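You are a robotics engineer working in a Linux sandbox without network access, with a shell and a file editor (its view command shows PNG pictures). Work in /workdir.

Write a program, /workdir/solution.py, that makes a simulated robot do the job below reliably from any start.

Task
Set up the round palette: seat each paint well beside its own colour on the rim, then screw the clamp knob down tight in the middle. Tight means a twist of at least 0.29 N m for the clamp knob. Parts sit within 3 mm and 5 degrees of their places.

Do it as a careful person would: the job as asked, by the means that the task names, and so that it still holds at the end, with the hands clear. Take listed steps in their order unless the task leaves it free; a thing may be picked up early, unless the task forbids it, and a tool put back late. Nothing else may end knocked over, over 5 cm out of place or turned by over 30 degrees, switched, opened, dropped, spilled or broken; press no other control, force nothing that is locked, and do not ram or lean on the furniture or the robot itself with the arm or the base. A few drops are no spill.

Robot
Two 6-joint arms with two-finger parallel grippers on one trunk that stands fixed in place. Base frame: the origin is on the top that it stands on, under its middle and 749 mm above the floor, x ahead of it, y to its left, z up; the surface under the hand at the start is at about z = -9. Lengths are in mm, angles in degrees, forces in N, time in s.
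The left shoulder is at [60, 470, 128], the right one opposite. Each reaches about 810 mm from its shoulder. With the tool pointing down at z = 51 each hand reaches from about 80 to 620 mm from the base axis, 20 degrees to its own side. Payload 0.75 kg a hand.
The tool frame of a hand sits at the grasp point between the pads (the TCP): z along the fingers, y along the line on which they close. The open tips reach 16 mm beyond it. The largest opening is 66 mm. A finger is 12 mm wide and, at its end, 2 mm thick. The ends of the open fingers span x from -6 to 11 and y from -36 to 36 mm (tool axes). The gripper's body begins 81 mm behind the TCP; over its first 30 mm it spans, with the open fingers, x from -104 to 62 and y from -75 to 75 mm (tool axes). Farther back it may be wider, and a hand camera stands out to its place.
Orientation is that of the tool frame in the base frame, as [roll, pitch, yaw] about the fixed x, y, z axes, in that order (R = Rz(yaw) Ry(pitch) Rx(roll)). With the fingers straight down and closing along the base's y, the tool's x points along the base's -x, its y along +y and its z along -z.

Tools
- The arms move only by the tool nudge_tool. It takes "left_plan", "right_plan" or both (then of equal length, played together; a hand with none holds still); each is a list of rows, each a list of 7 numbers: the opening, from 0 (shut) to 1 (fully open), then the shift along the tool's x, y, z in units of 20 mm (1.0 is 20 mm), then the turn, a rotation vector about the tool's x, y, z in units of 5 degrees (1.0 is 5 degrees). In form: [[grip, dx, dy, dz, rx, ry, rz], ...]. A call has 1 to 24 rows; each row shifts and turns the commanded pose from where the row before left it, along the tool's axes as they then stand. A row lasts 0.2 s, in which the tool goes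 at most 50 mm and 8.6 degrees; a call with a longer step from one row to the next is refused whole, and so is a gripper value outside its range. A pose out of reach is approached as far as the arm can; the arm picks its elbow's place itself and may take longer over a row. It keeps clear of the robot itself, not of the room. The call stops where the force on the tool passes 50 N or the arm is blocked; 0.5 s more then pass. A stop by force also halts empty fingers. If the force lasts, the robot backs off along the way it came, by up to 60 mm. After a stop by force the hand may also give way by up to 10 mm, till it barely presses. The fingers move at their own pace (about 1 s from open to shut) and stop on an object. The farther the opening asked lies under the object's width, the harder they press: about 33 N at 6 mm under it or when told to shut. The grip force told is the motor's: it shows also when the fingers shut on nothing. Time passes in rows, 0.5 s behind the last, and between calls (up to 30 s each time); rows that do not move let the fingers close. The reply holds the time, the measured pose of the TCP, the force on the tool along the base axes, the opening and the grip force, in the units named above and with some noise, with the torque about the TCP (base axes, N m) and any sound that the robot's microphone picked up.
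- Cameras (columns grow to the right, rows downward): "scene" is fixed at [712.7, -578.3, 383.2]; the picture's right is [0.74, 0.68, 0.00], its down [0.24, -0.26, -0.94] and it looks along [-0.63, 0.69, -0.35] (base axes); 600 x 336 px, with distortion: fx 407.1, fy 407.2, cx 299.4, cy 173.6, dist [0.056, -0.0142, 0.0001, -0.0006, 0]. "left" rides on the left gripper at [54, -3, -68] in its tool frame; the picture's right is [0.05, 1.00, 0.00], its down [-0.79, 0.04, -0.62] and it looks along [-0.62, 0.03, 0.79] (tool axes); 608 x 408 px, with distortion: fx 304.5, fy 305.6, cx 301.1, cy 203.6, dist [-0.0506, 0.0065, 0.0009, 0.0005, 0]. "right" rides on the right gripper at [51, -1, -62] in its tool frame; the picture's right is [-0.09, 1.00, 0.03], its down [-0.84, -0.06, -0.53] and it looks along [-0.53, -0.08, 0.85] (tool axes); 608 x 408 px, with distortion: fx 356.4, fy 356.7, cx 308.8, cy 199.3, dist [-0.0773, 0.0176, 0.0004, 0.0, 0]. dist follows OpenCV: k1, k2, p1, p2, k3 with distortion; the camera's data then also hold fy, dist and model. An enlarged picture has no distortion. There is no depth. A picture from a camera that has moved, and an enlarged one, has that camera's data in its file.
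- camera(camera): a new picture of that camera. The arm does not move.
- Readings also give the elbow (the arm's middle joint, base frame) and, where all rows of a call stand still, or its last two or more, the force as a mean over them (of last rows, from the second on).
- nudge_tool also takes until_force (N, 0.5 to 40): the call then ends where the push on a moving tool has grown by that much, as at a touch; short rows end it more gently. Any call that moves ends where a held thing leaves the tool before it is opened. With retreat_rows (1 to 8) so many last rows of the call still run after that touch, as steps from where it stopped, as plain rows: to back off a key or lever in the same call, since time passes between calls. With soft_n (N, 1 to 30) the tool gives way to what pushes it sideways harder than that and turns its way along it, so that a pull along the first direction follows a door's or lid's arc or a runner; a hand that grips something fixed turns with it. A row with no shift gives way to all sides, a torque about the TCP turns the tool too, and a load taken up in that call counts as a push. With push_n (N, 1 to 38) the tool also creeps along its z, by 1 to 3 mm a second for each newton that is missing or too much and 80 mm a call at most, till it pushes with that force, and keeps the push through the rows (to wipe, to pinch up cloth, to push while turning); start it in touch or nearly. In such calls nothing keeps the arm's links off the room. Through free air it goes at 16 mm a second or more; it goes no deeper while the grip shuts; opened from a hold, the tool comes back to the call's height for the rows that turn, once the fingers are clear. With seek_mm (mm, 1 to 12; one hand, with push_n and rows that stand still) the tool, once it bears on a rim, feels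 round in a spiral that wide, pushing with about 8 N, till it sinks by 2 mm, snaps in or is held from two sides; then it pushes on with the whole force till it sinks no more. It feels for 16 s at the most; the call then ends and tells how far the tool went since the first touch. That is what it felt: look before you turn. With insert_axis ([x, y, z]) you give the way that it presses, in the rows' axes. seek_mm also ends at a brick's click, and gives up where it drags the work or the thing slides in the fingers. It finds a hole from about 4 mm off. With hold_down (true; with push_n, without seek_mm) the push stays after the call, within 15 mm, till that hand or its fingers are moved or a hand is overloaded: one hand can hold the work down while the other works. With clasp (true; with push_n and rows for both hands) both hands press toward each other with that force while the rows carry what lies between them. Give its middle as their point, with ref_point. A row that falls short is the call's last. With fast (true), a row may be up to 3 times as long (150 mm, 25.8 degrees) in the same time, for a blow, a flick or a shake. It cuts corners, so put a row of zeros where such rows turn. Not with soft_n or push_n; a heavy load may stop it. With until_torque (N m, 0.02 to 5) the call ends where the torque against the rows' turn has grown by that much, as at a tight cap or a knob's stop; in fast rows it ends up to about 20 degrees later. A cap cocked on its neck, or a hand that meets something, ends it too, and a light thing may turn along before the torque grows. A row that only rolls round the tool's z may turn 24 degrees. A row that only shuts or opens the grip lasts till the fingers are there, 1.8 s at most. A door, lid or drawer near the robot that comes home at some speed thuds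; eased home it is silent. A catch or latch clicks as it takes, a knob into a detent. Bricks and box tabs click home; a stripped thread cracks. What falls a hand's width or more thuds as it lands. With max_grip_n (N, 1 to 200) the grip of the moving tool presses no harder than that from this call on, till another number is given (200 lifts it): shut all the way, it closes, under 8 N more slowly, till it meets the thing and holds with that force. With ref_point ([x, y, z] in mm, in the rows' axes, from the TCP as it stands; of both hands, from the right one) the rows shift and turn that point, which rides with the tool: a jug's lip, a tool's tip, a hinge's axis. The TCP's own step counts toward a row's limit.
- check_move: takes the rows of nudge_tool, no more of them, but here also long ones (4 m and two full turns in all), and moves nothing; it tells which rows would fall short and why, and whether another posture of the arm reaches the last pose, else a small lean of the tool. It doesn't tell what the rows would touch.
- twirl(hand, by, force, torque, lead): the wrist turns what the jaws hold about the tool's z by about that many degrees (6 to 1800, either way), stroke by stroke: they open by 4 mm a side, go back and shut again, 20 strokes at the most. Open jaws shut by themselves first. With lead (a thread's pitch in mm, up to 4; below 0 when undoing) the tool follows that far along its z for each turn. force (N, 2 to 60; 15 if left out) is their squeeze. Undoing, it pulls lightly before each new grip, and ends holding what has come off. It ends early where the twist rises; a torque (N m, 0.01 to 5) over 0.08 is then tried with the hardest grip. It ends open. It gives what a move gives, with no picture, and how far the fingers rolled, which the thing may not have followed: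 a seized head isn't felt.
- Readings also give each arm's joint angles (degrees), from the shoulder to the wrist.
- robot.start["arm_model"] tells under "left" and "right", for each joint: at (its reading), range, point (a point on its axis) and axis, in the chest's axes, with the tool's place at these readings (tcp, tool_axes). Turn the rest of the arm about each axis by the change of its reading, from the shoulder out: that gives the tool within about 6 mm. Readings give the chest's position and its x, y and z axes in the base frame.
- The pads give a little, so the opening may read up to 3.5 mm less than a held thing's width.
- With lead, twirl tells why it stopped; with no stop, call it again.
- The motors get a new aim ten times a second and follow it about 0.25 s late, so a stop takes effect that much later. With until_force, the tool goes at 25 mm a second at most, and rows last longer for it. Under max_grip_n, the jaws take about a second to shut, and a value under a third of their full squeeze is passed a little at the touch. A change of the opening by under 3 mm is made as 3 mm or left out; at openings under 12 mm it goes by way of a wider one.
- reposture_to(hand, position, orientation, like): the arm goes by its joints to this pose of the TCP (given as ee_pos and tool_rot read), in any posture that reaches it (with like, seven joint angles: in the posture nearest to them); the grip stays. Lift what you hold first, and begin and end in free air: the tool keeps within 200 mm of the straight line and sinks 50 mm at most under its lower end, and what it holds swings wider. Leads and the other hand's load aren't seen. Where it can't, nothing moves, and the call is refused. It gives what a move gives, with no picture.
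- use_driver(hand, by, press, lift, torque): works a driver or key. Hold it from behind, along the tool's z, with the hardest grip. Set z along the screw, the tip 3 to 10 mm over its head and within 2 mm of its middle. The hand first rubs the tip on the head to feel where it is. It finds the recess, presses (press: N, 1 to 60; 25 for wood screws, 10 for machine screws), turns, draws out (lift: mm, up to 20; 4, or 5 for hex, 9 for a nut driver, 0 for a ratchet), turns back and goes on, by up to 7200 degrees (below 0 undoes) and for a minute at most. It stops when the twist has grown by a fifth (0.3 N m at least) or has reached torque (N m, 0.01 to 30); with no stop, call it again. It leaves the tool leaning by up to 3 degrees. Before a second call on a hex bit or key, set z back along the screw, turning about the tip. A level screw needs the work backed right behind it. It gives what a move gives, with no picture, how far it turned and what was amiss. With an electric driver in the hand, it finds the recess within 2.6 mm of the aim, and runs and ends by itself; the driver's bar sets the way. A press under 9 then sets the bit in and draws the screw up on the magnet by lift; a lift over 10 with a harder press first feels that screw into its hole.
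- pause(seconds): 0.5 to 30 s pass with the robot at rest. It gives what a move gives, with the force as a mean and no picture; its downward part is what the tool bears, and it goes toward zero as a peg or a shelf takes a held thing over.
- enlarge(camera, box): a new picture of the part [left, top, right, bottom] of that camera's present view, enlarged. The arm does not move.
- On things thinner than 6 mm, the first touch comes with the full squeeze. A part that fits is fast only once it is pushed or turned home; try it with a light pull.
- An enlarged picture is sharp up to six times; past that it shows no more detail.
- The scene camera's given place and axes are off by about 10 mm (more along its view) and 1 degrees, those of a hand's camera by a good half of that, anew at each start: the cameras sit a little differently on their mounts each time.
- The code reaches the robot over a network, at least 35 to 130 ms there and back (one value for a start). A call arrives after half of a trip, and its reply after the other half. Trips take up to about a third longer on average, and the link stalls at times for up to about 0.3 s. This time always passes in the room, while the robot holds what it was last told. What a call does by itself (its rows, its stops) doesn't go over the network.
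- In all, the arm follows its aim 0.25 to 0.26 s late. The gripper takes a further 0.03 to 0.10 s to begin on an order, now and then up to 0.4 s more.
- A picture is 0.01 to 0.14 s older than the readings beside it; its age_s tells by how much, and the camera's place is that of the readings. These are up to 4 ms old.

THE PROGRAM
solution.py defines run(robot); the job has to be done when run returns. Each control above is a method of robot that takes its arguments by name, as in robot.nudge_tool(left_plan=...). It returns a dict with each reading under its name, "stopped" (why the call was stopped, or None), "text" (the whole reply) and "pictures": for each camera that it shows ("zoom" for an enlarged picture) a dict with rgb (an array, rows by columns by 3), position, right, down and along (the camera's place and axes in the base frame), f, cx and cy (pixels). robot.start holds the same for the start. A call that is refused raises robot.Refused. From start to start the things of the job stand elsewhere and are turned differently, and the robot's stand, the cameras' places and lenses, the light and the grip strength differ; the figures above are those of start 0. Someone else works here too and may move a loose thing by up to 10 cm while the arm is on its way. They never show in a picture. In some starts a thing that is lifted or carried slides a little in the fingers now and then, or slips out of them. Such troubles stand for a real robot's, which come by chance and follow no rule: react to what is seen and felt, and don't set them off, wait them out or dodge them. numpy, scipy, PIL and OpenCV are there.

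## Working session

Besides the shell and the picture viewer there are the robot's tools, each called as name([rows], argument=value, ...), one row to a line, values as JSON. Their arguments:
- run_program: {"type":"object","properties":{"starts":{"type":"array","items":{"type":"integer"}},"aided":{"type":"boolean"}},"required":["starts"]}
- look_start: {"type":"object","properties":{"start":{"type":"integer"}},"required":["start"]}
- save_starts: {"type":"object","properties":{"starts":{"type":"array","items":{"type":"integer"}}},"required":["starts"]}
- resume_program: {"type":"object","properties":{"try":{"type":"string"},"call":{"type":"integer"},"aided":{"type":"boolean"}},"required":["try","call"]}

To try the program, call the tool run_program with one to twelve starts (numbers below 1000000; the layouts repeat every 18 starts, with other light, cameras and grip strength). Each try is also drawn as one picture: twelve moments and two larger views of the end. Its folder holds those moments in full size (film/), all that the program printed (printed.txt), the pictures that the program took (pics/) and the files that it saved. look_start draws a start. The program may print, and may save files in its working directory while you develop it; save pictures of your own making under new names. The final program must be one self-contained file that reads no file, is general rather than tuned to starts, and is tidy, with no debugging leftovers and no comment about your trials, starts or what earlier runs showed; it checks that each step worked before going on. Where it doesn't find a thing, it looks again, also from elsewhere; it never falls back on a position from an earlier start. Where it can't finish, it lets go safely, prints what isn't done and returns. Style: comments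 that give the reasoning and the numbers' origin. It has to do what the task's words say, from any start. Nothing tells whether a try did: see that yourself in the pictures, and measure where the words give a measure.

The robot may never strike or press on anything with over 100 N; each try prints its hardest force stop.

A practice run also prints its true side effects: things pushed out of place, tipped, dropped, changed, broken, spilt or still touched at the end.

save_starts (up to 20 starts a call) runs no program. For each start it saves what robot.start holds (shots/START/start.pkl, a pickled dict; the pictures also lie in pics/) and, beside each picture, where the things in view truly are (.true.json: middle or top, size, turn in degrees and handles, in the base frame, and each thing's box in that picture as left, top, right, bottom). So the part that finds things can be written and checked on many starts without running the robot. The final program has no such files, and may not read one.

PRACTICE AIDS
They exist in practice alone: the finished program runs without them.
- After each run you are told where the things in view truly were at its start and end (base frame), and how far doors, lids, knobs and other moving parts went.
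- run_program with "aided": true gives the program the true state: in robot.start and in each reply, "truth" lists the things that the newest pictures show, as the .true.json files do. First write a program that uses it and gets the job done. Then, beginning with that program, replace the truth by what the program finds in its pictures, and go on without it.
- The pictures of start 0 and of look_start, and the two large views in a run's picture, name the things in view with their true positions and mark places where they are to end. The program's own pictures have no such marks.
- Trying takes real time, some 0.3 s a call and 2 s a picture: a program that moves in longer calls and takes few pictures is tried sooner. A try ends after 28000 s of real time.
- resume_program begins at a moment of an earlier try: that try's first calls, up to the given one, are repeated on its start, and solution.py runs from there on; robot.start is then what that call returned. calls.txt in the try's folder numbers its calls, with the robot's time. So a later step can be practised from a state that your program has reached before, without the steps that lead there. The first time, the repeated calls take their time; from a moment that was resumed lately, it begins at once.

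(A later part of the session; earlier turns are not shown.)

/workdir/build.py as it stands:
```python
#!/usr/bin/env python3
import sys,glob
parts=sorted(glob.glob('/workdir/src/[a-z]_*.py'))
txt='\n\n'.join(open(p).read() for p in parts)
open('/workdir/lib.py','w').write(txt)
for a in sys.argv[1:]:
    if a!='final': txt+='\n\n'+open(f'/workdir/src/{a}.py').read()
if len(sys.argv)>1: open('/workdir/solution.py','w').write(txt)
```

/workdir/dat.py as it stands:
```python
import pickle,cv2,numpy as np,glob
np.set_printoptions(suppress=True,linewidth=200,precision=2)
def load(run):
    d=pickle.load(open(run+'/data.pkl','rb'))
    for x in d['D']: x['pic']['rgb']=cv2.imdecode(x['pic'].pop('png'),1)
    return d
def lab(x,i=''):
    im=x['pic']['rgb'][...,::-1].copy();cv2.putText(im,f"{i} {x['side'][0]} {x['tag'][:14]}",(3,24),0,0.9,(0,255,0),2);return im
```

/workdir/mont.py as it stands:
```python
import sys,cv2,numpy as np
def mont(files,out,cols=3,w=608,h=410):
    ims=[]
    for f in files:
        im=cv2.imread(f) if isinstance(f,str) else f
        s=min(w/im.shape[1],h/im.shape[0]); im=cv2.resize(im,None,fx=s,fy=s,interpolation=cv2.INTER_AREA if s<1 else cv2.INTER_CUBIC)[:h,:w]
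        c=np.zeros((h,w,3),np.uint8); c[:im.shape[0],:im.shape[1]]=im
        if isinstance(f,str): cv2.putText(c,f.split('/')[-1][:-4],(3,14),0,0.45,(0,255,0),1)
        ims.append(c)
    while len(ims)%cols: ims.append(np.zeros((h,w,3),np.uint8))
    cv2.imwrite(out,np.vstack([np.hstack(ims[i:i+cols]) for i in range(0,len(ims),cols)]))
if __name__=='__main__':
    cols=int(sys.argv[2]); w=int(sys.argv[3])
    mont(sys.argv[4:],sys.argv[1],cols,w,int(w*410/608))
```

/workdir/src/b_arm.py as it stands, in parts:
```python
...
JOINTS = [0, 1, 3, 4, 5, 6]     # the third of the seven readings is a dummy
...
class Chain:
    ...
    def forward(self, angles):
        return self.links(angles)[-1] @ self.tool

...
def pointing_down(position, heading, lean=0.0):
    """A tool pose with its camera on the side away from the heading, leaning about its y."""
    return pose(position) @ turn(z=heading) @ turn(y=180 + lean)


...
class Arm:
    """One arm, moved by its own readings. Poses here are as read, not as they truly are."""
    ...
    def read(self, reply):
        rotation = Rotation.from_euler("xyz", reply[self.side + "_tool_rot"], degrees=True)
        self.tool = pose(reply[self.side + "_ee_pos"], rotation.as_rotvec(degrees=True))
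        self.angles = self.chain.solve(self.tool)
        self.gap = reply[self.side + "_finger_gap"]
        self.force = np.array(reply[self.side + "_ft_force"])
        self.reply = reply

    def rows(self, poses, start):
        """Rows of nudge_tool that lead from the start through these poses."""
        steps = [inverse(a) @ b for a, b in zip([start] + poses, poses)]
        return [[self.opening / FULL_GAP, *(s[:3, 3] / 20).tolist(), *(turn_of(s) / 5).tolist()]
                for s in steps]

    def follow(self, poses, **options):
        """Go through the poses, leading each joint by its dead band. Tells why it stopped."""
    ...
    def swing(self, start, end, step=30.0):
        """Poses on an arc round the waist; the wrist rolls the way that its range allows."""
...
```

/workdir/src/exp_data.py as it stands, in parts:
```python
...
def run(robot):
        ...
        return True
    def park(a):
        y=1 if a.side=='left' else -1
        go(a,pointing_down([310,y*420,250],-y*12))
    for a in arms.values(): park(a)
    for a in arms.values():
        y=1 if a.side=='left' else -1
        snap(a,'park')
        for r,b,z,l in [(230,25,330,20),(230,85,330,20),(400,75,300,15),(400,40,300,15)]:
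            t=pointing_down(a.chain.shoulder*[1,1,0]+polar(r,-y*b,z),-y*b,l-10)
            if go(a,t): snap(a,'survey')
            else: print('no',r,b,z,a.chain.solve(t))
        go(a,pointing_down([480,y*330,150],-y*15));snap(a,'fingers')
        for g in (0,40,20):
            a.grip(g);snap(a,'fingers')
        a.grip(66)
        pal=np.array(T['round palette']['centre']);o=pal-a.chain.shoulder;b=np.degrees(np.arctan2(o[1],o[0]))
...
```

View /workdir/pics/m.png

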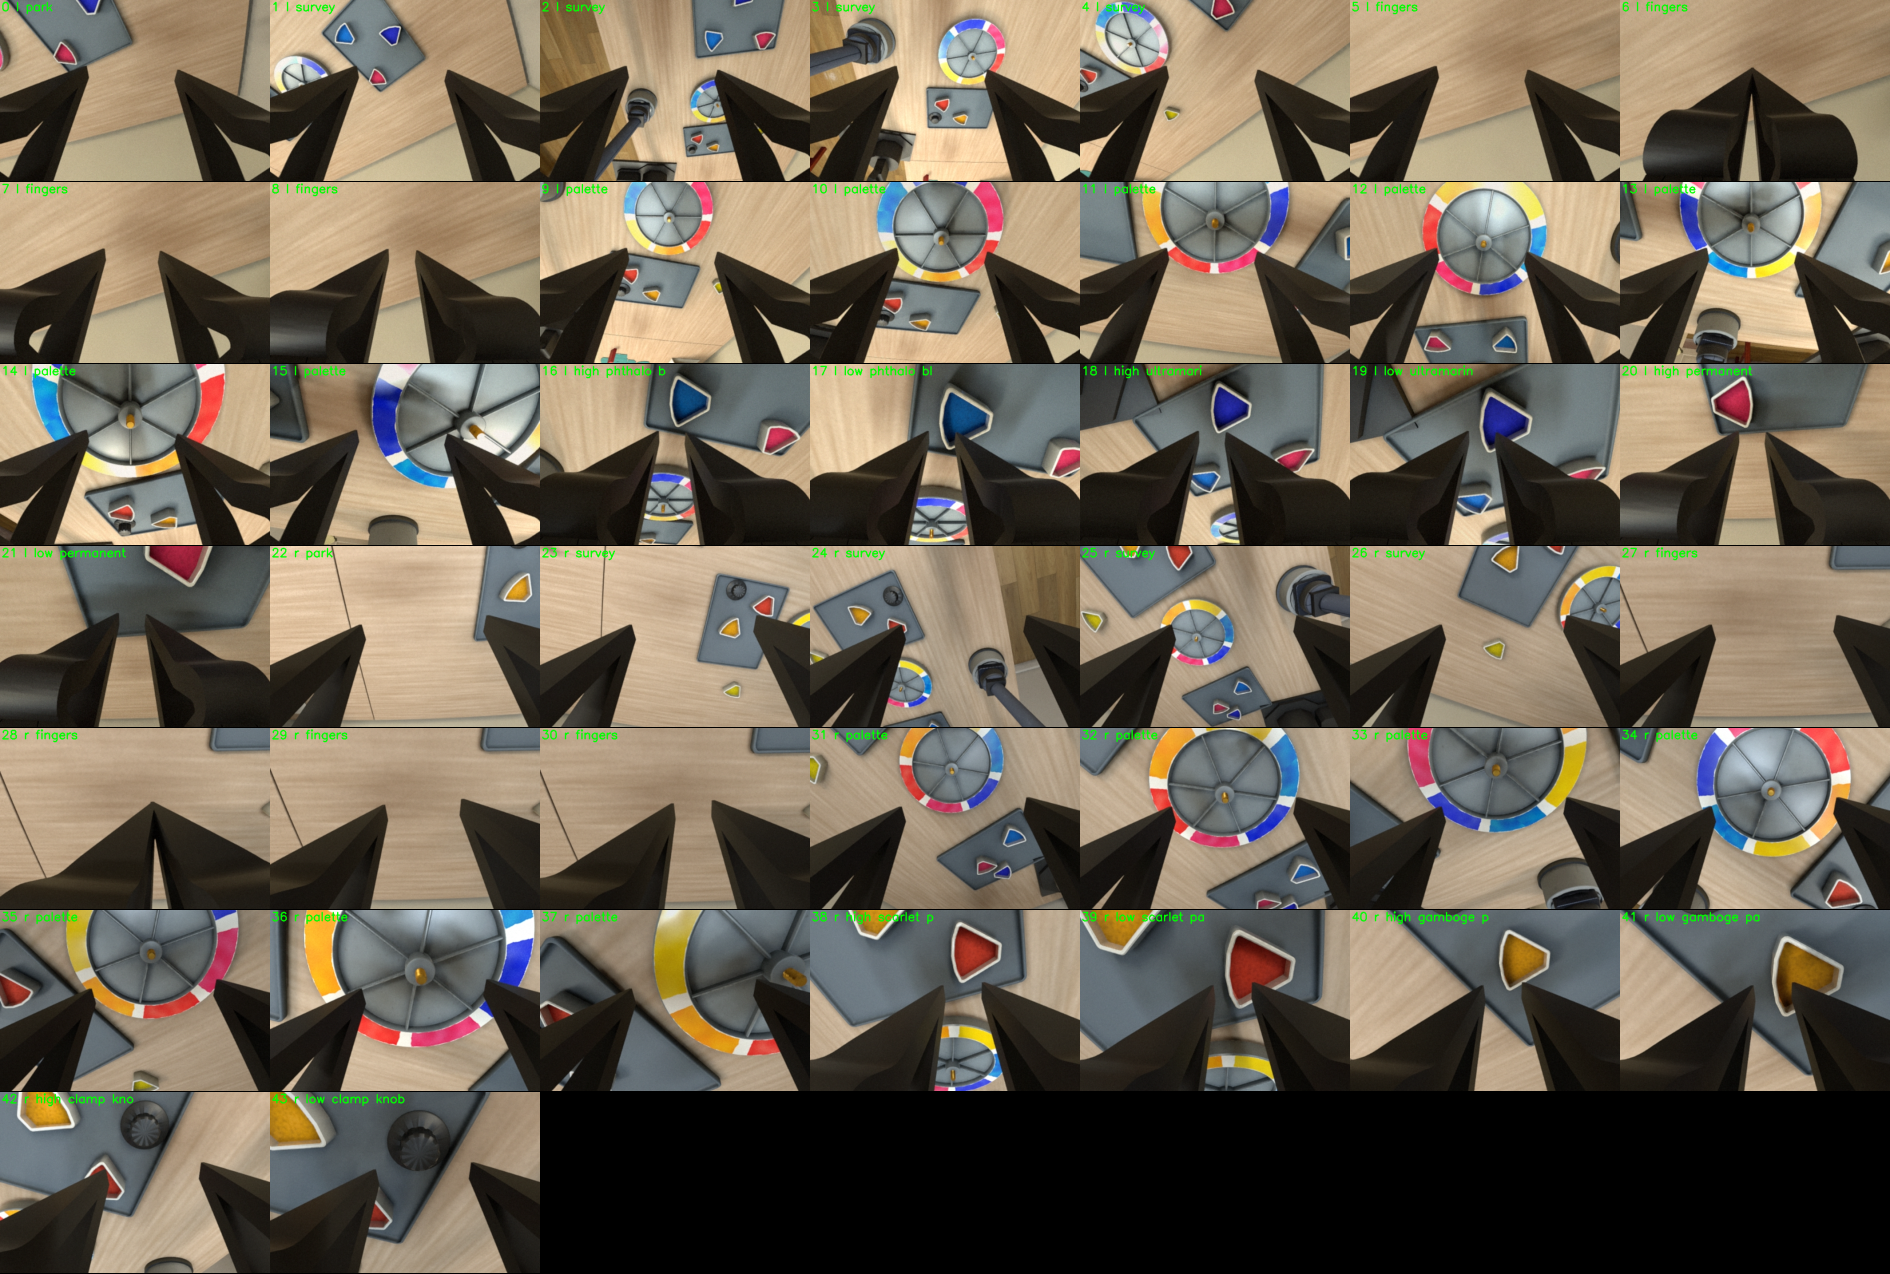

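```bash
cd /workdir; cat > src/exp_joint.py <<'E'
import pickle
def run(robot):
    np.set_printoptions(suppress=True,linewidth=200,precision=2)
    L=[]
    for side,y in (('left',1),('right',-1)):
        a=Arm(robot,side)
        t=pointing_down([400,y*200,100],-y*40)
        a.follow(a.swing(a.tool,t))
        qc=a.angles+a.slack
        def to(q,n,tag):
            nonlocal qc
            P=[a.chain.forward(qc+(q-qc)*(k+1)/n) for k in range(n)]
            a.read(robot.nudge_tool(**{side+'_plan':a.rows(P,a.chain.forward(qc))}));qc=q
            L.append((side,tag,qc,a.angles,np.array(a.reply[side+'_joint angles'])[JOINTS],a.force,a.tool[:3,3]))
        q0=qc.copy()
        for k in range(8): to(q0+[0,0,0,0,0,k+1],1,'roll')
        to(q0,1,'roll')
        for j in (0,1,2,4):
            for v in list(np.arange(0.3,1.6,0.3))+list(np.arange(1.2,-1.6,-0.3))+list(np.arange(-1.2,0.7,0.3)):
                to(q0+np.eye(6)[j]*v,1,j)
            to(q0,1,j)
    pickle.dump(L,open('log.pkl','wb'))
E
./build.py exp_joint
```

```text
(no output)
```

run_program(starts=[0], aided=true)

```text
start 0: the program ran to its end; ended at 160 s after 204 calls; force stops 0; side effects: none; picture: runs/007_start0/film.png
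truly, at the start (base frame, mm): round palette middle [266.0, 30.0, 15.0], turned -66.0 degrees; scarlet paint well middle [229.0, -157.0, 8.0], turned -90.0 degrees; gamboge paint well middle [318.0, -206.0, 8.0], turned 156.0 degrees; lemon yellow paint well middle [501.0, -93.0, 2.0], turned -92.0 degrees; phthalo blue paint well middle [206.0, 241.0, 8.0], turned 118.0 degrees; ultramarine paint well middle [260.0, 355.0, 8.0], turned 80.0 degrees; permanent rose paint well middle [353.0, 254.0, 8.0], turned 9.0 degrees; clamp knob middle [224.0, -239.0, 9.0], turned 128.0 degrees; knob tray middle [307.0, -181.0, -2.0], turned -78.0 degrees; well tray middle [266.0, 299.0, -2.0], turned -77.0 degrees
truly, at the end (base frame, mm): round palette middle [266.0, 30.0, 15.0], turned -66.0 degrees; scarlet paint well middle [229.0, -157.0, 8.0], turned -90.0 degrees; gamboge paint well middle [318.0, -206.0, 8.0], turned 156.0 degrees; lemon yellow paint well middle [501.0, -93.0, 2.0], turned -92.0 degrees; phthalo blue paint well middle [206.0, 241.0, 8.0], turned 118.0 degrees; ultramarine paint well middle [260.0, 355.0, 8.0], turned 80.0 degrees; permanent rose paint well middle [353.0, 254.0, 8.0], turned 9.0 degrees; clamp knob middle [224.0, -239.0, 9.0], turned 128.0 degrees; knob tray middle [307.0, -181.0, -2.0], turned -78.0 degrees; well tray middle [266.0, 299.0, -2.0], turned -77.0 degrees
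```

```bash
cd /workdir; cat > plot.py <<'E'
import numpy as np,cv2
COL=[(255,0,0),(0,160,0),(0,0,255),(200,160,0),(200,0,200),(0,160,220),(0,0,0),(128,128,128)]
def plot(series,w=900,h=200,title='',dots=False):
    im=np.full((h,w,3),255,np.uint8)
    S=[(np.arange(len(s)),np.array(s,float)) if not isinstance(s,tuple) else (np.array(s[0],float),np.array(s[1],float)) for s in series]
    X=np.concatenate([s[0] for s in S]);Y=np.concatenate([s[1] for s in S])
    x0,x1,y0,y1=X.min(),X.max(),np.nanmin(Y),np.nanmax(Y)
    f=lambda x,y:np.stack([45+(x-x0)/(x1-x0+1e-9)*(w-55),h-18-(y-y0)/(y1-y0+1e-9)*(h-34)],-1).astype(np.int32)
    for v in np.linspace(y0,y1,5):
        p=f(np.array(x0),np.array(v));cv2.line(im,tuple(p),(w,p[1]),(225,225,225));cv2.putText(im,f'{v:.2f}',(0,p[1]+4),0,0.38,(0,0,0))
    for v in np.linspace(x0,x1,6):
        p=f(np.array(v),np.array(y0));cv2.putText(im,f'{v:.1f}',(p[0]-22,h-3),0,0.38,(0,0,0))
    for k,s in enumerate(S):
        P=f(*s)
        if not dots: cv2.polylines(im,[P],False,COL[k%8],1,cv2.LINE_AA)
        for p in P: cv2.circle(im,tuple(p),2 if dots else 1,COL[k%8],-1)
    cv2.putText(im,title,(60,12),0,0.45,(0,0,0));return im
E
python3 - <<'E'
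import pickle,glob
from plot import *
L=pickle.load(open(sorted(glob.glob('runs/*/log.pkl'))[-1],'rb'))
C=[]
for side in ('left','right'):
    l=[x for x in L if x[0]==side]
    qc=np.array([x[2] for x in l]);qm=np.array([x[4] for x in l])
    C.append(np.vstack([plot([qc[:,j]-qc[8,j],qm[:,j]-qc[8,j]],title=f'{side} j{j}',w=750,h=170) for j in range(5)]+[plot(list(np.array([x[5] for x in l]).T),title='F',w=750,h=170)]))
cv2.imwrite('pics/m.png',np.hstack(C))
E
```

```text
(no output)
```

View /workdir/pics/m.png

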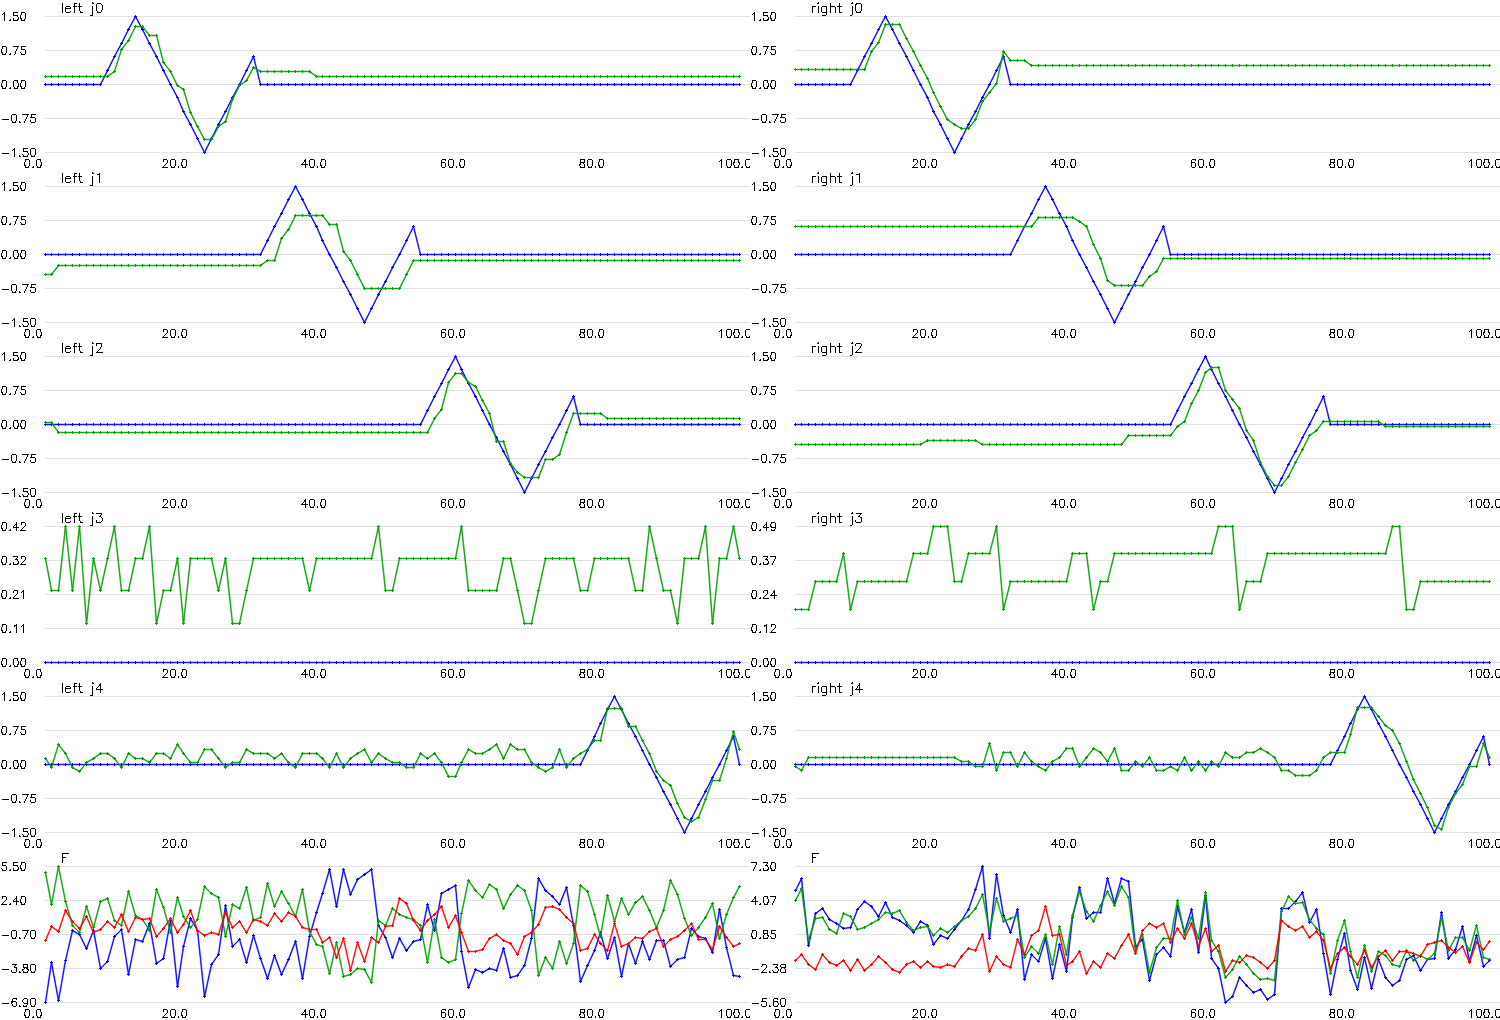

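```bash
cd /workdir; sed -i 's/^DEAD_BAND = .*/DEAD_BAND = np.array([0.25, 0.68, 0.35, 0.06, 0.08, 0.3])/' src/b_arm.py
sed -i 's/\[(230,25,330,20),(230,85,330,20),(400,75,300,15),(400,40,300,15)\]/[(180,30,300,25),(180,80,300,25),(370,85,280,20),(370,45,280,20)]/' src/exp_data.py
./build.py exp_data
```

```text
(no output)
```

run_program(starts=[1,9,13,14,17,21,25,34], aided=true)

```text
start 1: the program ran to its end; ended at 210 s after 224 calls; force stops 0; side effects: none; picture: runs/008_start1/film.png
truly, at the start (base frame, mm): round palette middle [240.0, 13.0, 22.0], turned -31.0 degrees; scarlet paint well middle [334.0, 159.0, 14.0], turned 102.0 degrees; gamboge paint well middle [327.0, 300.0, 14.0], turned -47.0 degrees; lemon yellow paint well middle [269.0, -235.0, 14.0], turned -109.0 degrees; phthalo blue paint well middle [158.0, -174.0, 14.0], turned 19.0 degrees; ultramarine paint well middle [227.0, 241.0, 14.0], turned -14.0 degrees; permanent rose paint well middle [162.0, -278.0, 14.0], turned -50.0 degrees; clamp knob middle [163.0, -362.0, 9.0], turned 11.0 degrees; well tray middle [295.0, 245.0, 3.0], turned -114.0 degrees; knob tray middle [199.0, -214.0, 3.0], turned -103.0 degrees
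truly, at the end (base frame, mm): round palette middle [240.0, 13.0, 22.0], turned -31.0 degrees; scarlet paint well middle [334.0, 159.0, 14.0], turned 102.0 degrees; gamboge paint well middle [327.0, 300.0, 14.0], turned -47.0 degrees; lemon yellow paint well middle [269.0, -235.0, 14.0], turned -109.0 degrees; phthalo blue paint well middle [158.0, -174.0, 14.0], turned 19.0 degrees; ultramarine paint well middle [227.0, 241.0, 14.0], turned -14.0 degrees; permanent rose paint well middle [162.0, -278.0, 14.0], turned -50.0 degrees; clamp knob middle [163.0, -362.0, 9.0], turned 11.0 degrees; well tray middle [295.0, 245.0, 3.0], turned -114.0 degrees; knob tray middle [199.0, -214.0, 3.0], turned -103.0 degrees
right [ 163. -362.   63.] right hand would fall short: row 1 (row 1: the arm would meet the robot's body; short by 7.0 mm and 0.0 degrees; no clear posture reaches the last pose from here; it does with the tool turned by [-15.0, -3.0, 0.0] degrees about the base axes)

start 9: the program ran to its end; ended at 199 s after 219 calls; force stops 0; side effects: none; picture: runs/008_start9/film.png
truly, at the start (base frame, mm): round palette middle [176.0, 40.0, 17.0], turned 106.0 degrees; scarlet paint well middle [90.0, 200.0, 10.0], turned 40.0 degrees; gamboge paint well middle [304.0, -137.0, 10.0], turned -31.0 degrees; lemon yellow paint well middle [148.0, 322.0, 10.0], turned -2.0 degrees; phthalo blue paint well middle [16.0, -94.0, 4.0], turned -82.0 degrees; ultramarine paint well middle [224.0, -240.0, 10.0], turned 140.0 degrees; permanent rose paint well middle [196.0, 221.0, 10.0], turned -137.0 degrees; clamp knob middle [219.0, 340.0, 11.0], turned 32.0 degrees; well tray middle [240.0, -196.0, 0.0], turned 91.0 degrees; knob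 tray middle [139.0, 265.0, 0.0], turned 99.0 degrees
truly, at the end (base frame, mm): round palette middle [176.0, 40.0, 17.0], turned 106.0 degrees; scarlet paint well middle [90.0, 200.0, 10.0], turned 40.0 degrees; gamboge paint well middle [304.0, -137.0, 10.0], turned -31.0 degrees; lemon yellow paint well middle [148.0, 322.0, 10.0], turned -2.0 degrees; phthalo blue paint well middle [16.0, -94.0, 4.0], turned -82.0 degrees; ultramarine paint well middle [224.0, -240.0, 10.0], turned 140.0 degrees; permanent rose paint well middle [196.0, 221.0, 10.0], turned -137.0 degrees; clamp knob middle [219.0, 340.0, 11.0], turned 32.0 degrees; knob tray middle [139.0, 265.0, 0.0], turned 99.0 degrees; well tray middle [240.0, -196.0, 0.0], turned 91.0 degrees

start 13: the program ran to its end; ended at 179 s after 196 calls; force stops 0; side effects: none; picture: runs/008_start13/film.png
truly, at the start (base frame, mm): round palette middle [287.0, 23.0, 22.0], turned -99.0 degrees; scarlet paint well middle [264.0, 218.0, 15.0], turned -156.0 degrees; gamboge paint well middle [279.0, 309.0, 15.0], turned 96.0 degrees; lemon yellow paint well middle [549.0, -120.0, 9.0], turned -129.0 degrees; phthalo blue paint well middle [364.0, -251.0, 15.0], turned -46.0 degrees; ultramarine paint well middle [270.0, -209.0, 15.0], turned 21.0 degrees; permanent rose paint well middle [367.0, 213.0, 15.0], turned 44.0 degrees; clamp knob middle [276.0, -396.0, 10.0], turned -82.0 degrees; well tray middle [311.0, 262.0, 5.0], turned -86.0 degrees; knob tray middle [350.0, -200.0, 5.0], turned -84.0 degrees
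truly, at the end (base frame, mm): round palette middle [287.0, 23.0, 22.0], turned -99.0 degrees; scarlet paint well middle [264.0, 218.0, 15.0], turned -156.0 degrees; gamboge paint well middle [279.0, 309.0, 15.0], turned 96.0 degrees; lemon yellow paint well middle [549.0, -120.0, 9.0], turned -129.0 degrees; phthalo blue paint well middle [364.0, -251.0, 15.0], turned -46.0 degrees; ultramarine paint well middle [270.0, -209.0, 15.0], turned 21.0 degrees; permanent rose paint well middle [367.0, 213.0, 15.0], turned 44.0 degrees; clamp knob middle [276.0, -396.0, 10.0], turned -82.0 degrees; well tray middle [311.0, 262.0, 5.0], turned -86.0 degrees; knob tray middle [350.0, -200.0, 5.0], turned -84.0 degrees

start 14: the program ran to its end; ended at 201 s after 210 calls; force stops 0; side effects: none; picture: runs/008_start14/film.png
truly, at the start (base frame, mm): round palette middle [251.0, 27.0, 17.0], turned -83.0 degrees; scarlet paint well middle [294.0, -247.0, 8.0], turned -99.0 degrees; gamboge paint well middle [277.0, 336.0, 8.0], turned 15.0 degrees; lemon yellow paint well middle [197.0, 232.0, 8.0], turned 1.0 degrees; phthalo blue paint well middle [489.0, 75.0, 3.0], turned -103.0 degrees; ultramarine paint well middle [402.0, -166.0, 8.0], turned -168.0 degrees; permanent rose paint well middle [263.0, -166.0, 8.0], turned -180.0 degrees; clamp knob middle [244.0, -355.0, 3.0], turned -173.0 degrees; knob tray middle [322.0, -201.0, -3.0], turned -91.0 degrees; well tray middle [264.0, 282.0, -3.0], turned -86.0 degrees
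truly, at the end (base frame, mm): round palette middle [251.0, 27.0, 17.0], turned -83.0 degrees; scarlet paint well middle [294.0, -247.0, 8.0], turned -99.0 degrees; gamboge paint well middle [277.0, 336.0, 8.0], turned 15.0 degrees; lemon yellow paint well middle [197.0, 232.0, 8.0], turned 1.0 degrees; phthalo blue paint well middle [489.0, 75.0, 3.0], turned -103.0 degrees; ultramarine paint well middle [402.0, -166.0, 8.0], turned -168.0 degrees; permanent rose paint well middle [263.0, -166.0, 8.0], turned -180.0 degrees; clamp knob middle [244.0, -355.0, 3.0], turned -173.0 degrees; well tray middle [264.0, 282.0, -3.0], turned -86.0 degrees; knob tray middle [322.0, -201.0, -3.0], turned -91.0 degrees

start 17: the program ran to its end; ended at 186 s after 207 calls; force stops 0; side effects: none; picture: runs/008_start17/film.png
truly, at the start (base frame, mm): round palette middle [274.0, 53.0, 22.0], turned -107.0 degrees; scarlet paint well middle [319.0, 345.0, 16.0], turned 175.0 degrees; gamboge paint well middle [275.0, 245.0, 16.0], turned 22.0 degrees; lemon yellow paint well middle [588.0, -69.0, 10.0], turned -112.0 degrees; phthalo blue paint well middle [437.0, 127.0, 10.0], turned 130.0 degrees; ultramarine paint well middle [279.0, -149.0, 16.0], turned -133.0 degrees; permanent rose paint well middle [365.0, -227.0, 16.0], turned 124.0 degrees; clamp knob middle [372.0, -334.0, 10.0], turned -82.0 degrees; well tray middle [336.0, 306.0, 6.0], turned -93.0 degrees; knob tray middle [342.0, -177.0, 6.0], turned -88.0 degrees
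truly, at the end (base frame, mm): round palette middle [274.0, 53.0, 22.0], turned -107.0 degrees; scarlet paint well middle [319.0, 345.0, 16.0], turned 175.0 degrees; gamboge paint well middle [275.0, 245.0, 16.0], turned 22.0 degrees; lemon yellow paint well middle [588.0, -69.0, 10.0], turned -112.0 degrees; phthalo blue paint well middle [437.0, 127.0, 10.0], turned 130.0 degrees; ultramarine paint well middle [279.0, -149.0, 16.0], turned -133.0 degrees; permanent rose paint well middle [365.0, -227.0, 16.0], turned 124.0 degrees; clamp knob middle [372.0, -334.0, 10.0], turned -82.0 degrees; well tray middle [336.0, 306.0, 6.0], turned -93.0 degrees; sample pan tin middle [263.0, -663.0, 9.0], turned -13.0 degrees; knob tray middle [342.0, -177.0, 6.0], turned -88.0 degrees

start 21: the program ran to its end; ended at 229 s after 231 calls; force stops 0; side effects: none; picture: runs/008_start21/film.png
truly, at the start (base frame, mm): round palette middle [198.0, 23.0, 22.0], turned -80.0 degrees; scarlet paint well middle [154.0, -166.0, 15.0], turned -76.0 degrees; gamboge paint well middle [112.0, 245.0, 15.0], turned 98.0 degrees; lemon yellow paint well middle [424.0, -150.0, 9.0], turned -130.0 degrees; phthalo blue paint well middle [273.0, 209.0, 15.0], turned 28.0 degrees; ultramarine paint well middle [169.0, 312.0, 15.0], turned 43.0 degrees; permanent rose paint well middle [272.0, -248.0, 15.0], turned 21.0 degrees; clamp knob middle [198.0, -274.0, 16.0], turned -117.0 degrees; knob tray middle [254.0, -197.0, 4.0], turned -82.0 degrees; well tray middle [173.0, 262.0, 4.0], turned -90.0 degrees
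truly, at the end (base frame, mm): round palette middle [198.0, 23.0, 22.0], turned -80.0 degrees; scarlet paint well middle [154.0, -166.0, 15.0], turned -76.0 degrees; gamboge paint well middle [112.0, 245.0, 15.0], turned 98.0 degrees; lemon yellow paint well middle [424.0, -150.0, 9.0], turned -130.0 degrees; phthalo blue paint well middle [273.0, 209.0, 15.0], turned 28.0 degrees; ultramarine paint well middle [169.0, 312.0, 15.0], turned 43.0 degrees; permanent rose paint well middle [272.0, -248.0, 15.0], turned 21.0 degrees; clamp knob middle [198.0, -274.0, 16.0], turned -117.0 degrees; well tray middle [173.0, 262.0, 4.0], turned -90.0 degrees; knob tray middle [254.0, -197.0, 4.0], turned -82.0 degrees
STOP stopped in row 2 (left hand): the arm was blocked (upper arm on something outside); the commanded pose is now the measured one
STOP stopped in row 3 (left hand): the arm was blocked (upper arm on something outside); the commanded pose is now the measured one
STOP stopped in row 3 (left hand): the arm was blocked (upper arm on something outside); the commanded pose is now the measured one
STOP stopped in row 3 (left hand): the arm was blocked (upper arm on something outside); the commanded pose is now the measured one
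STOP stopped in row 2 (left hand): the arm was blocked (upper arm on something outside); the commanded pose is now the measured one

start 25: the program ran to its end; ended at 218 s after 224 calls; force stops 0; side effects: none; picture: runs/008_start25/film.png
truly, at the start (base frame, mm): round palette middle [174.0, 38.0, 18.0], turned -74.0 degrees; scarlet paint well middle [153.0, -180.0, 11.0], turned 136.0 degrees; gamboge paint well middle [116.0, 207.0, 11.0], turned 32.0 degrees; lemon yellow paint well middle [407.0, -157.0, 5.0], turned 169.0 degrees; phthalo blue paint well middle [426.0, 80.0, 5.0], turned 123.0 degrees; ultramarine paint well middle [208.0, 332.0, 11.0], turned 113.0 degrees; permanent rose paint well middle [222.0, -222.0, 11.0], turned 152.0 degrees; clamp knob middle [132.0, -246.0, 11.0], turned -89.0 degrees; knob tray middle [213.0, -196.0, 0.0], turned -87.0 degrees; well tray middle [176.0, 270.0, 0.0], turned -86.0 degrees
truly, at the end (base frame, mm): round palette middle [174.0, 38.0, 18.0], turned -74.0 degrees; scarlet paint well middle [153.0, -180.0, 11.0], turned 136.0 degrees; gamboge paint well middle [116.0, 207.0, 11.0], turned 32.0 degrees; lemon yellow paint well middle [407.0, -157.0, 5.0], turned 169.0 degrees; phthalo blue paint well middle [426.0, 80.0, 5.0], turned 123.0 degrees; ultramarine paint well middle [208.0, 332.0, 11.0], turned 113.0 degrees; permanent rose paint well middle [222.0, -222.0, 11.0], turned 152.0 degrees; clamp knob middle [132.0, -246.0, 11.0], turned -89.0 degrees; well tray middle [176.0, 270.0, 0.0], turned -86.0 degrees; knob tray middle [213.0, -196.0, 0.0], turned -87.0 degrees

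start 34: the program ran to its end; ended at 188 s after 214 calls; force stops 0; side effects: none; picture: runs/008_start34/film.png
truly, at the start (base frame, mm): round palette middle [201.0, 58.0, 20.0], turned -97.0 degrees; scarlet paint well middle [143.0, -107.0, 13.0], turned -75.0 degrees; gamboge paint well middle [171.0, -224.0, 13.0], turned -138.0 degrees; lemon yellow paint well middle [348.0, -207.0, 7.0], turned -170.0 degrees; phthalo blue paint well middle [381.0, 186.0, 13.0], turned -178.0 degrees; ultramarine paint well middle [290.0, 304.0, 13.0], turned 2.0 degrees; permanent rose paint well middle [268.0, 214.0, 13.0], turned 156.0 degrees; clamp knob middle [124.0, -322.0, 8.0], turned 19.0 degrees; knob tray middle [203.0, -182.0, 3.0], turned -106.0 degrees; well tray middle [320.0, 245.0, 3.0], turned -103.0 degrees
truly, at the end (base frame, mm): round palette middle [201.0, 58.0, 20.0], turned -97.0 degrees; scarlet paint well middle [143.0, -107.0, 13.0], turned -75.0 degrees; gamboge paint well middle [171.0, -224.0, 13.0], turned -138.0 degrees; lemon yellow paint well middle [348.0, -207.0, 7.0], turned -170.0 degrees; phthalo blue paint well middle [381.0, 186.0, 13.0], turned -178.0 degrees; ultramarine paint well middle [290.0, 304.0, 13.0], turned 2.0 degrees; permanent rose paint well middle [268.0, 214.0, 13.0], turned 156.0 degrees; clamp knob middle [124.0, -322.0, 8.0], turned 19.0 degrees; well tray middle [320.0, 245.0, 3.0], turned -103.0 degrees; knob tray middle [203.0, -182.0, 3.0], turned -106.0 degrees
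```

```bash
cd /workdir; python3 - <<'E'
from dat import *
import mont
d=load('runs/008_start21')
for m in d['M'][:16]: print(m[0][0],m[5],'from',m[1],'to',m[3],'got',m[4])
import glob
mont.mont(sorted(glob.glob('runs/008_start21/film/*'))[:2]+['shots/3/pics/000_scene.png'],'pics/m.png',3,600,340)
E
```

```text
l 6 from [ 37.13  -3.88  75.95  -0.07 109.17  36.95] to [ 11.27 -19.55 105.89  -0.    93.71  -0.78] got [ 10.9  -20.19 106.07   0.31  93.67  -1.13]
r 16 from [ 62.16  28.7   44.77   0.18 107.98  61.56] to [ 11.35 -19.54 105.88   0.    93.7   -0.7 ] got [ 10.29 -20.17 106.45   1.11  93.29  -1.4 ]
l 4 from [ 10.9  -20.19 106.07   0.31  93.67  -1.13] to [ 29.99 -22.74 100.18  -0.   117.61  -0.07] got [ 29.52 -22.94 100.3   -0.05 117.58  -0.25]
l 8 from [ 29.52 -22.94 100.3   -0.05 117.58  -0.25] to [ 79.99 -22.74 100.18  -0.   117.61  -0.07] got [ 80.29 -21.71 100.28  -0.44 117.78   0.12]
l 2 from [ 80.29 -21.71 100.28  -0.44 117.78   0.12] to [ 79.99 -22.74 100.18  -0.   117.61  -0.07] got [ 80.   -23.5  100.16   0.03 117.29  -0.33]
l 7 from [ 80.   -23.5  100.16   0.03 117.29  -0.33] to [ 84.99  10.18  67.51  -0.   112.36  -0.06] got [ 84.83  11.31  67.52   0.31 112.61   0.48]
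l 2 from [ 84.83  11.31  67.52   0.31 112.61   0.48] to [ 84.99  10.18  67.51  -0.   112.36  -0.06] got [ 84.92   9.86  67.35  -0.03 112.34  -0.84]
l 9 from [ 84.92   9.86  67.35  -0.03 112.34  -0.84] to [ 44.99  10.18  67.51  -0.   112.36  -0.06] got [ 44.78  10.66  68.03   0.3  111.76  -0.06]
l 2 from [ 44.78  10.66  68.03   0.3  111.76  -0.06] to [ 44.99  10.18  67.51  -0.   112.36  -0.06] got [ 44.77   9.79  67.39   0.21 112.77   0.  ]
l 2 from [ 44.77   9.79  67.39   0.21 112.77   0.  ] to [ 44.99  10.18  67.51  -0.   112.36  -0.06] got [ 44.84  10.53  67.32   0.15 112.5   -0.35]
l 9 from [ 44.84  10.53  67.32   0.15 112.5   -0.35] to [18.41 17.4  81.56  0.   81.09  3.36] got [18.57 17.59 80.78  0.51 81.76  3.24]
l 2 from [18.57 17.59 80.78  0.51 81.76  3.24] to [18.41 17.4  81.56  0.   81.09  3.36] got [18.51 17.42 81.53  0.1  81.    3.54]
l 15 from [18.21 17.15 81.85  0.19 80.74  3.53] to [72.82 16.18 65.72  0.   98.14 -0.06] got [73.54 16.37 66.93 -0.9  97.76  0.26]
l 3 from [73.54 16.37 66.93 -0.9  97.76  0.26] to [72.82 16.18 65.72  0.   98.14 -0.06] got [73.09 15.89 65.81 -0.5  98.15 -0.04]
l 1 from [73.09 15.89 65.81 -0.5  98.15 -0.04] to [72.82 16.18 65.72  0.   98.14 -0.06] got [72.76 16.06 65.94  0.1  97.85 -0.28]
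l 4 from [72.76 16.06 65.94  0.1  97.85 -0.28] to [72.82 16.69 84.16  0.   79.2  -0.06] got [72.68 16.84 83.93  0.31 79.48  0.17]
```

View /workdir/pics/m.png

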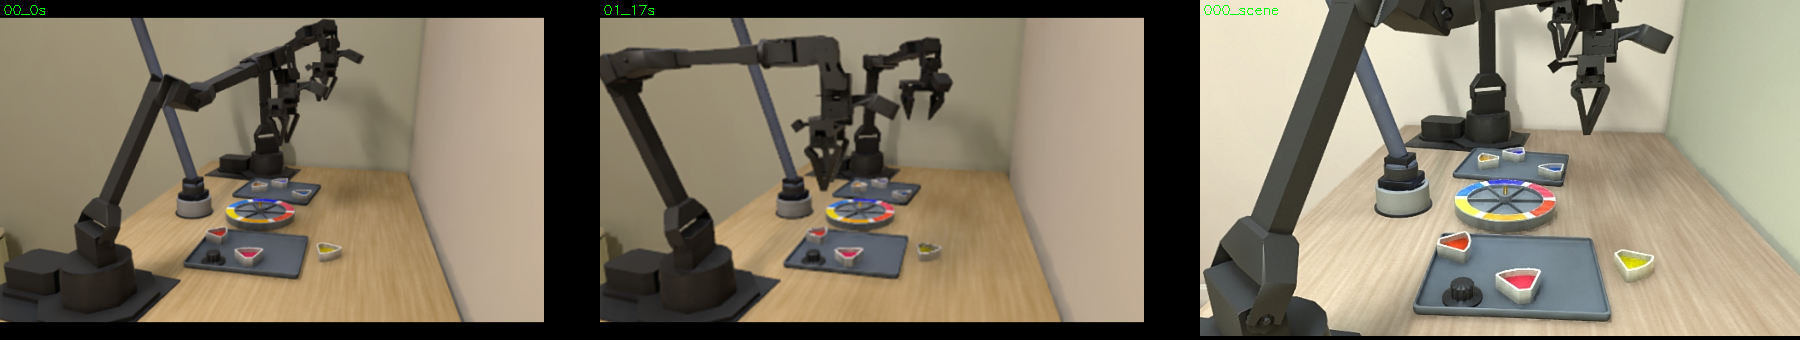

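```bash
cd /workdir; python3 - <<'E'
from dat import *
for r in sorted(glob.glob('runs/008_*')):
    d=load(r)
    for h in ('left','right'):
        o=[(470-300*np.sin(np.radians(m[4][1]))*np.sin(np.radians(m[4][0])),m) for m in d['M'] if m[0]==h]
        print(r[-7:],h,'max elbow |y|',round(max(x[0] for x in o)),end='; ')
    print()
    if r.endswith('21'):
        for m in d['M']:
            if abs(m[3]-m[4]).max()>2: print(m[0][0],m[5],'from',m[1],'to',m[3],'got',m[4])
# walls from scene pictures
def hit(s,u,v,z=-5):
    p=pickle.load(open(f'shots/{s}/start.pkl','rb'))['pictures']['scene']
    d=p['along']+p['right']*(u-p['cx'])/p['f']+p['down']*(v-p['cy'])/p['f'];return p['position']+d*(z-p['position'][2])/d[2]
print(3,hit(3,466,133),hit(3,598,285));print(4,hit(4,488,128));print(5,hit(5,487,176));print(11,hit(11,517,140));print(13,hit(13,408,97),hit(13,515,322));print(17,hit(17,421,120));print(6,hit(6,459,160))
E
```

```text
_start1 left max elbow |y| 591; _start1 right max elbow |y| 605; 
start13 left max elbow |y| 587; start13 right max elbow |y| 588; 
start14 left max elbow |y| 588; start14 right max elbow |y| 581; 
start17 left max elbow |y| 586; start17 right max elbow |y| 581; 
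start21 left max elbow |y| 598; start21 right max elbow |y| 586; 
l 26 from [ 49.94  -4.67 117.57  -0.01  66.89  77.89] to [ 56.64 -33.79 142.18  -0.05  71.62 -80.4 ] got [ 55.92 -30.7  140.94  -0.28  70.61 -69.04]
l 3 from [ 55.92 -30.7  140.94  -0.28  70.61 -69.04] to [ 56.64 -33.79 142.18  -0.05  71.62 -80.4 ] got [ 55.76 -30.74 142.6    0.94  69.81 -79.64]
l 3 from [ 55.76 -30.74 142.6    0.94  69.81 -79.64] to [ 56.64 -33.79 142.18  -0.05  71.62 -80.4 ] got [ 55.72 -30.73 142.47   0.89  70.76 -81.56]
l 3 from [ 55.72 -30.73 142.47   0.89  70.76 -81.56] to [ 56.64 -33.79 142.18  -0.05  71.62 -80.4 ] got [ 55.76 -30.76 142.37   0.51  71.05 -80.98]
l 2 from [ 56.88 -29.44 149.1    0.08  59.82 -80.71] to [ 56.64 -33.79 142.18  -0.05  71.62 -80.4 ] got [ 56.65 -30.63 143.53   1.02  69.08 -81.9 ]
start25 left max elbow |y| 582; start25 right max elbow |y| 580; 
start34 left max elbow |y| 582; start34 right max elbow |y| 629; 
_start9 left max elbow |y| 618; _start9 right max elbow |y| 587; 
3 [595.37 708.    -5.  ] [ 661.47 -149.57   -5.  ]
4 [702.25 562.8   -5.  ]
5 [656.55 404.85  -5.  ]
11 [686.18 612.38  -5.  ]
13 [537.96 662.7   -5.  ] [ 716.9 -348.1   -5. ]
17 [808.15 700.21  -5.  ]
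6 [613.53 625.04  -5.  ]
```

```bash
cd /workdir
python3 - <<'E'
from dat import *
import mont
ims=[]
for r in ['1','13','14','21','25','17']:
    D=load('runs/008_start'+r)['D']
    S=[x for x in D if x['tag']=='survey'];L=[x for x in D if x['tag'].startswith('low') and 'paint' in x['tag']];K=[x for x in D if 'clamp' in x['tag']]
    lem=[x for x in L if 'lemon' in x['tag']] or L
    ims+=[lab(x,r) for x in (S[1],S[6],lem[0],K[-1])]
mont.mont(ims,'pics/m.png',4,440,296)
E
```

```text
(no output)
```

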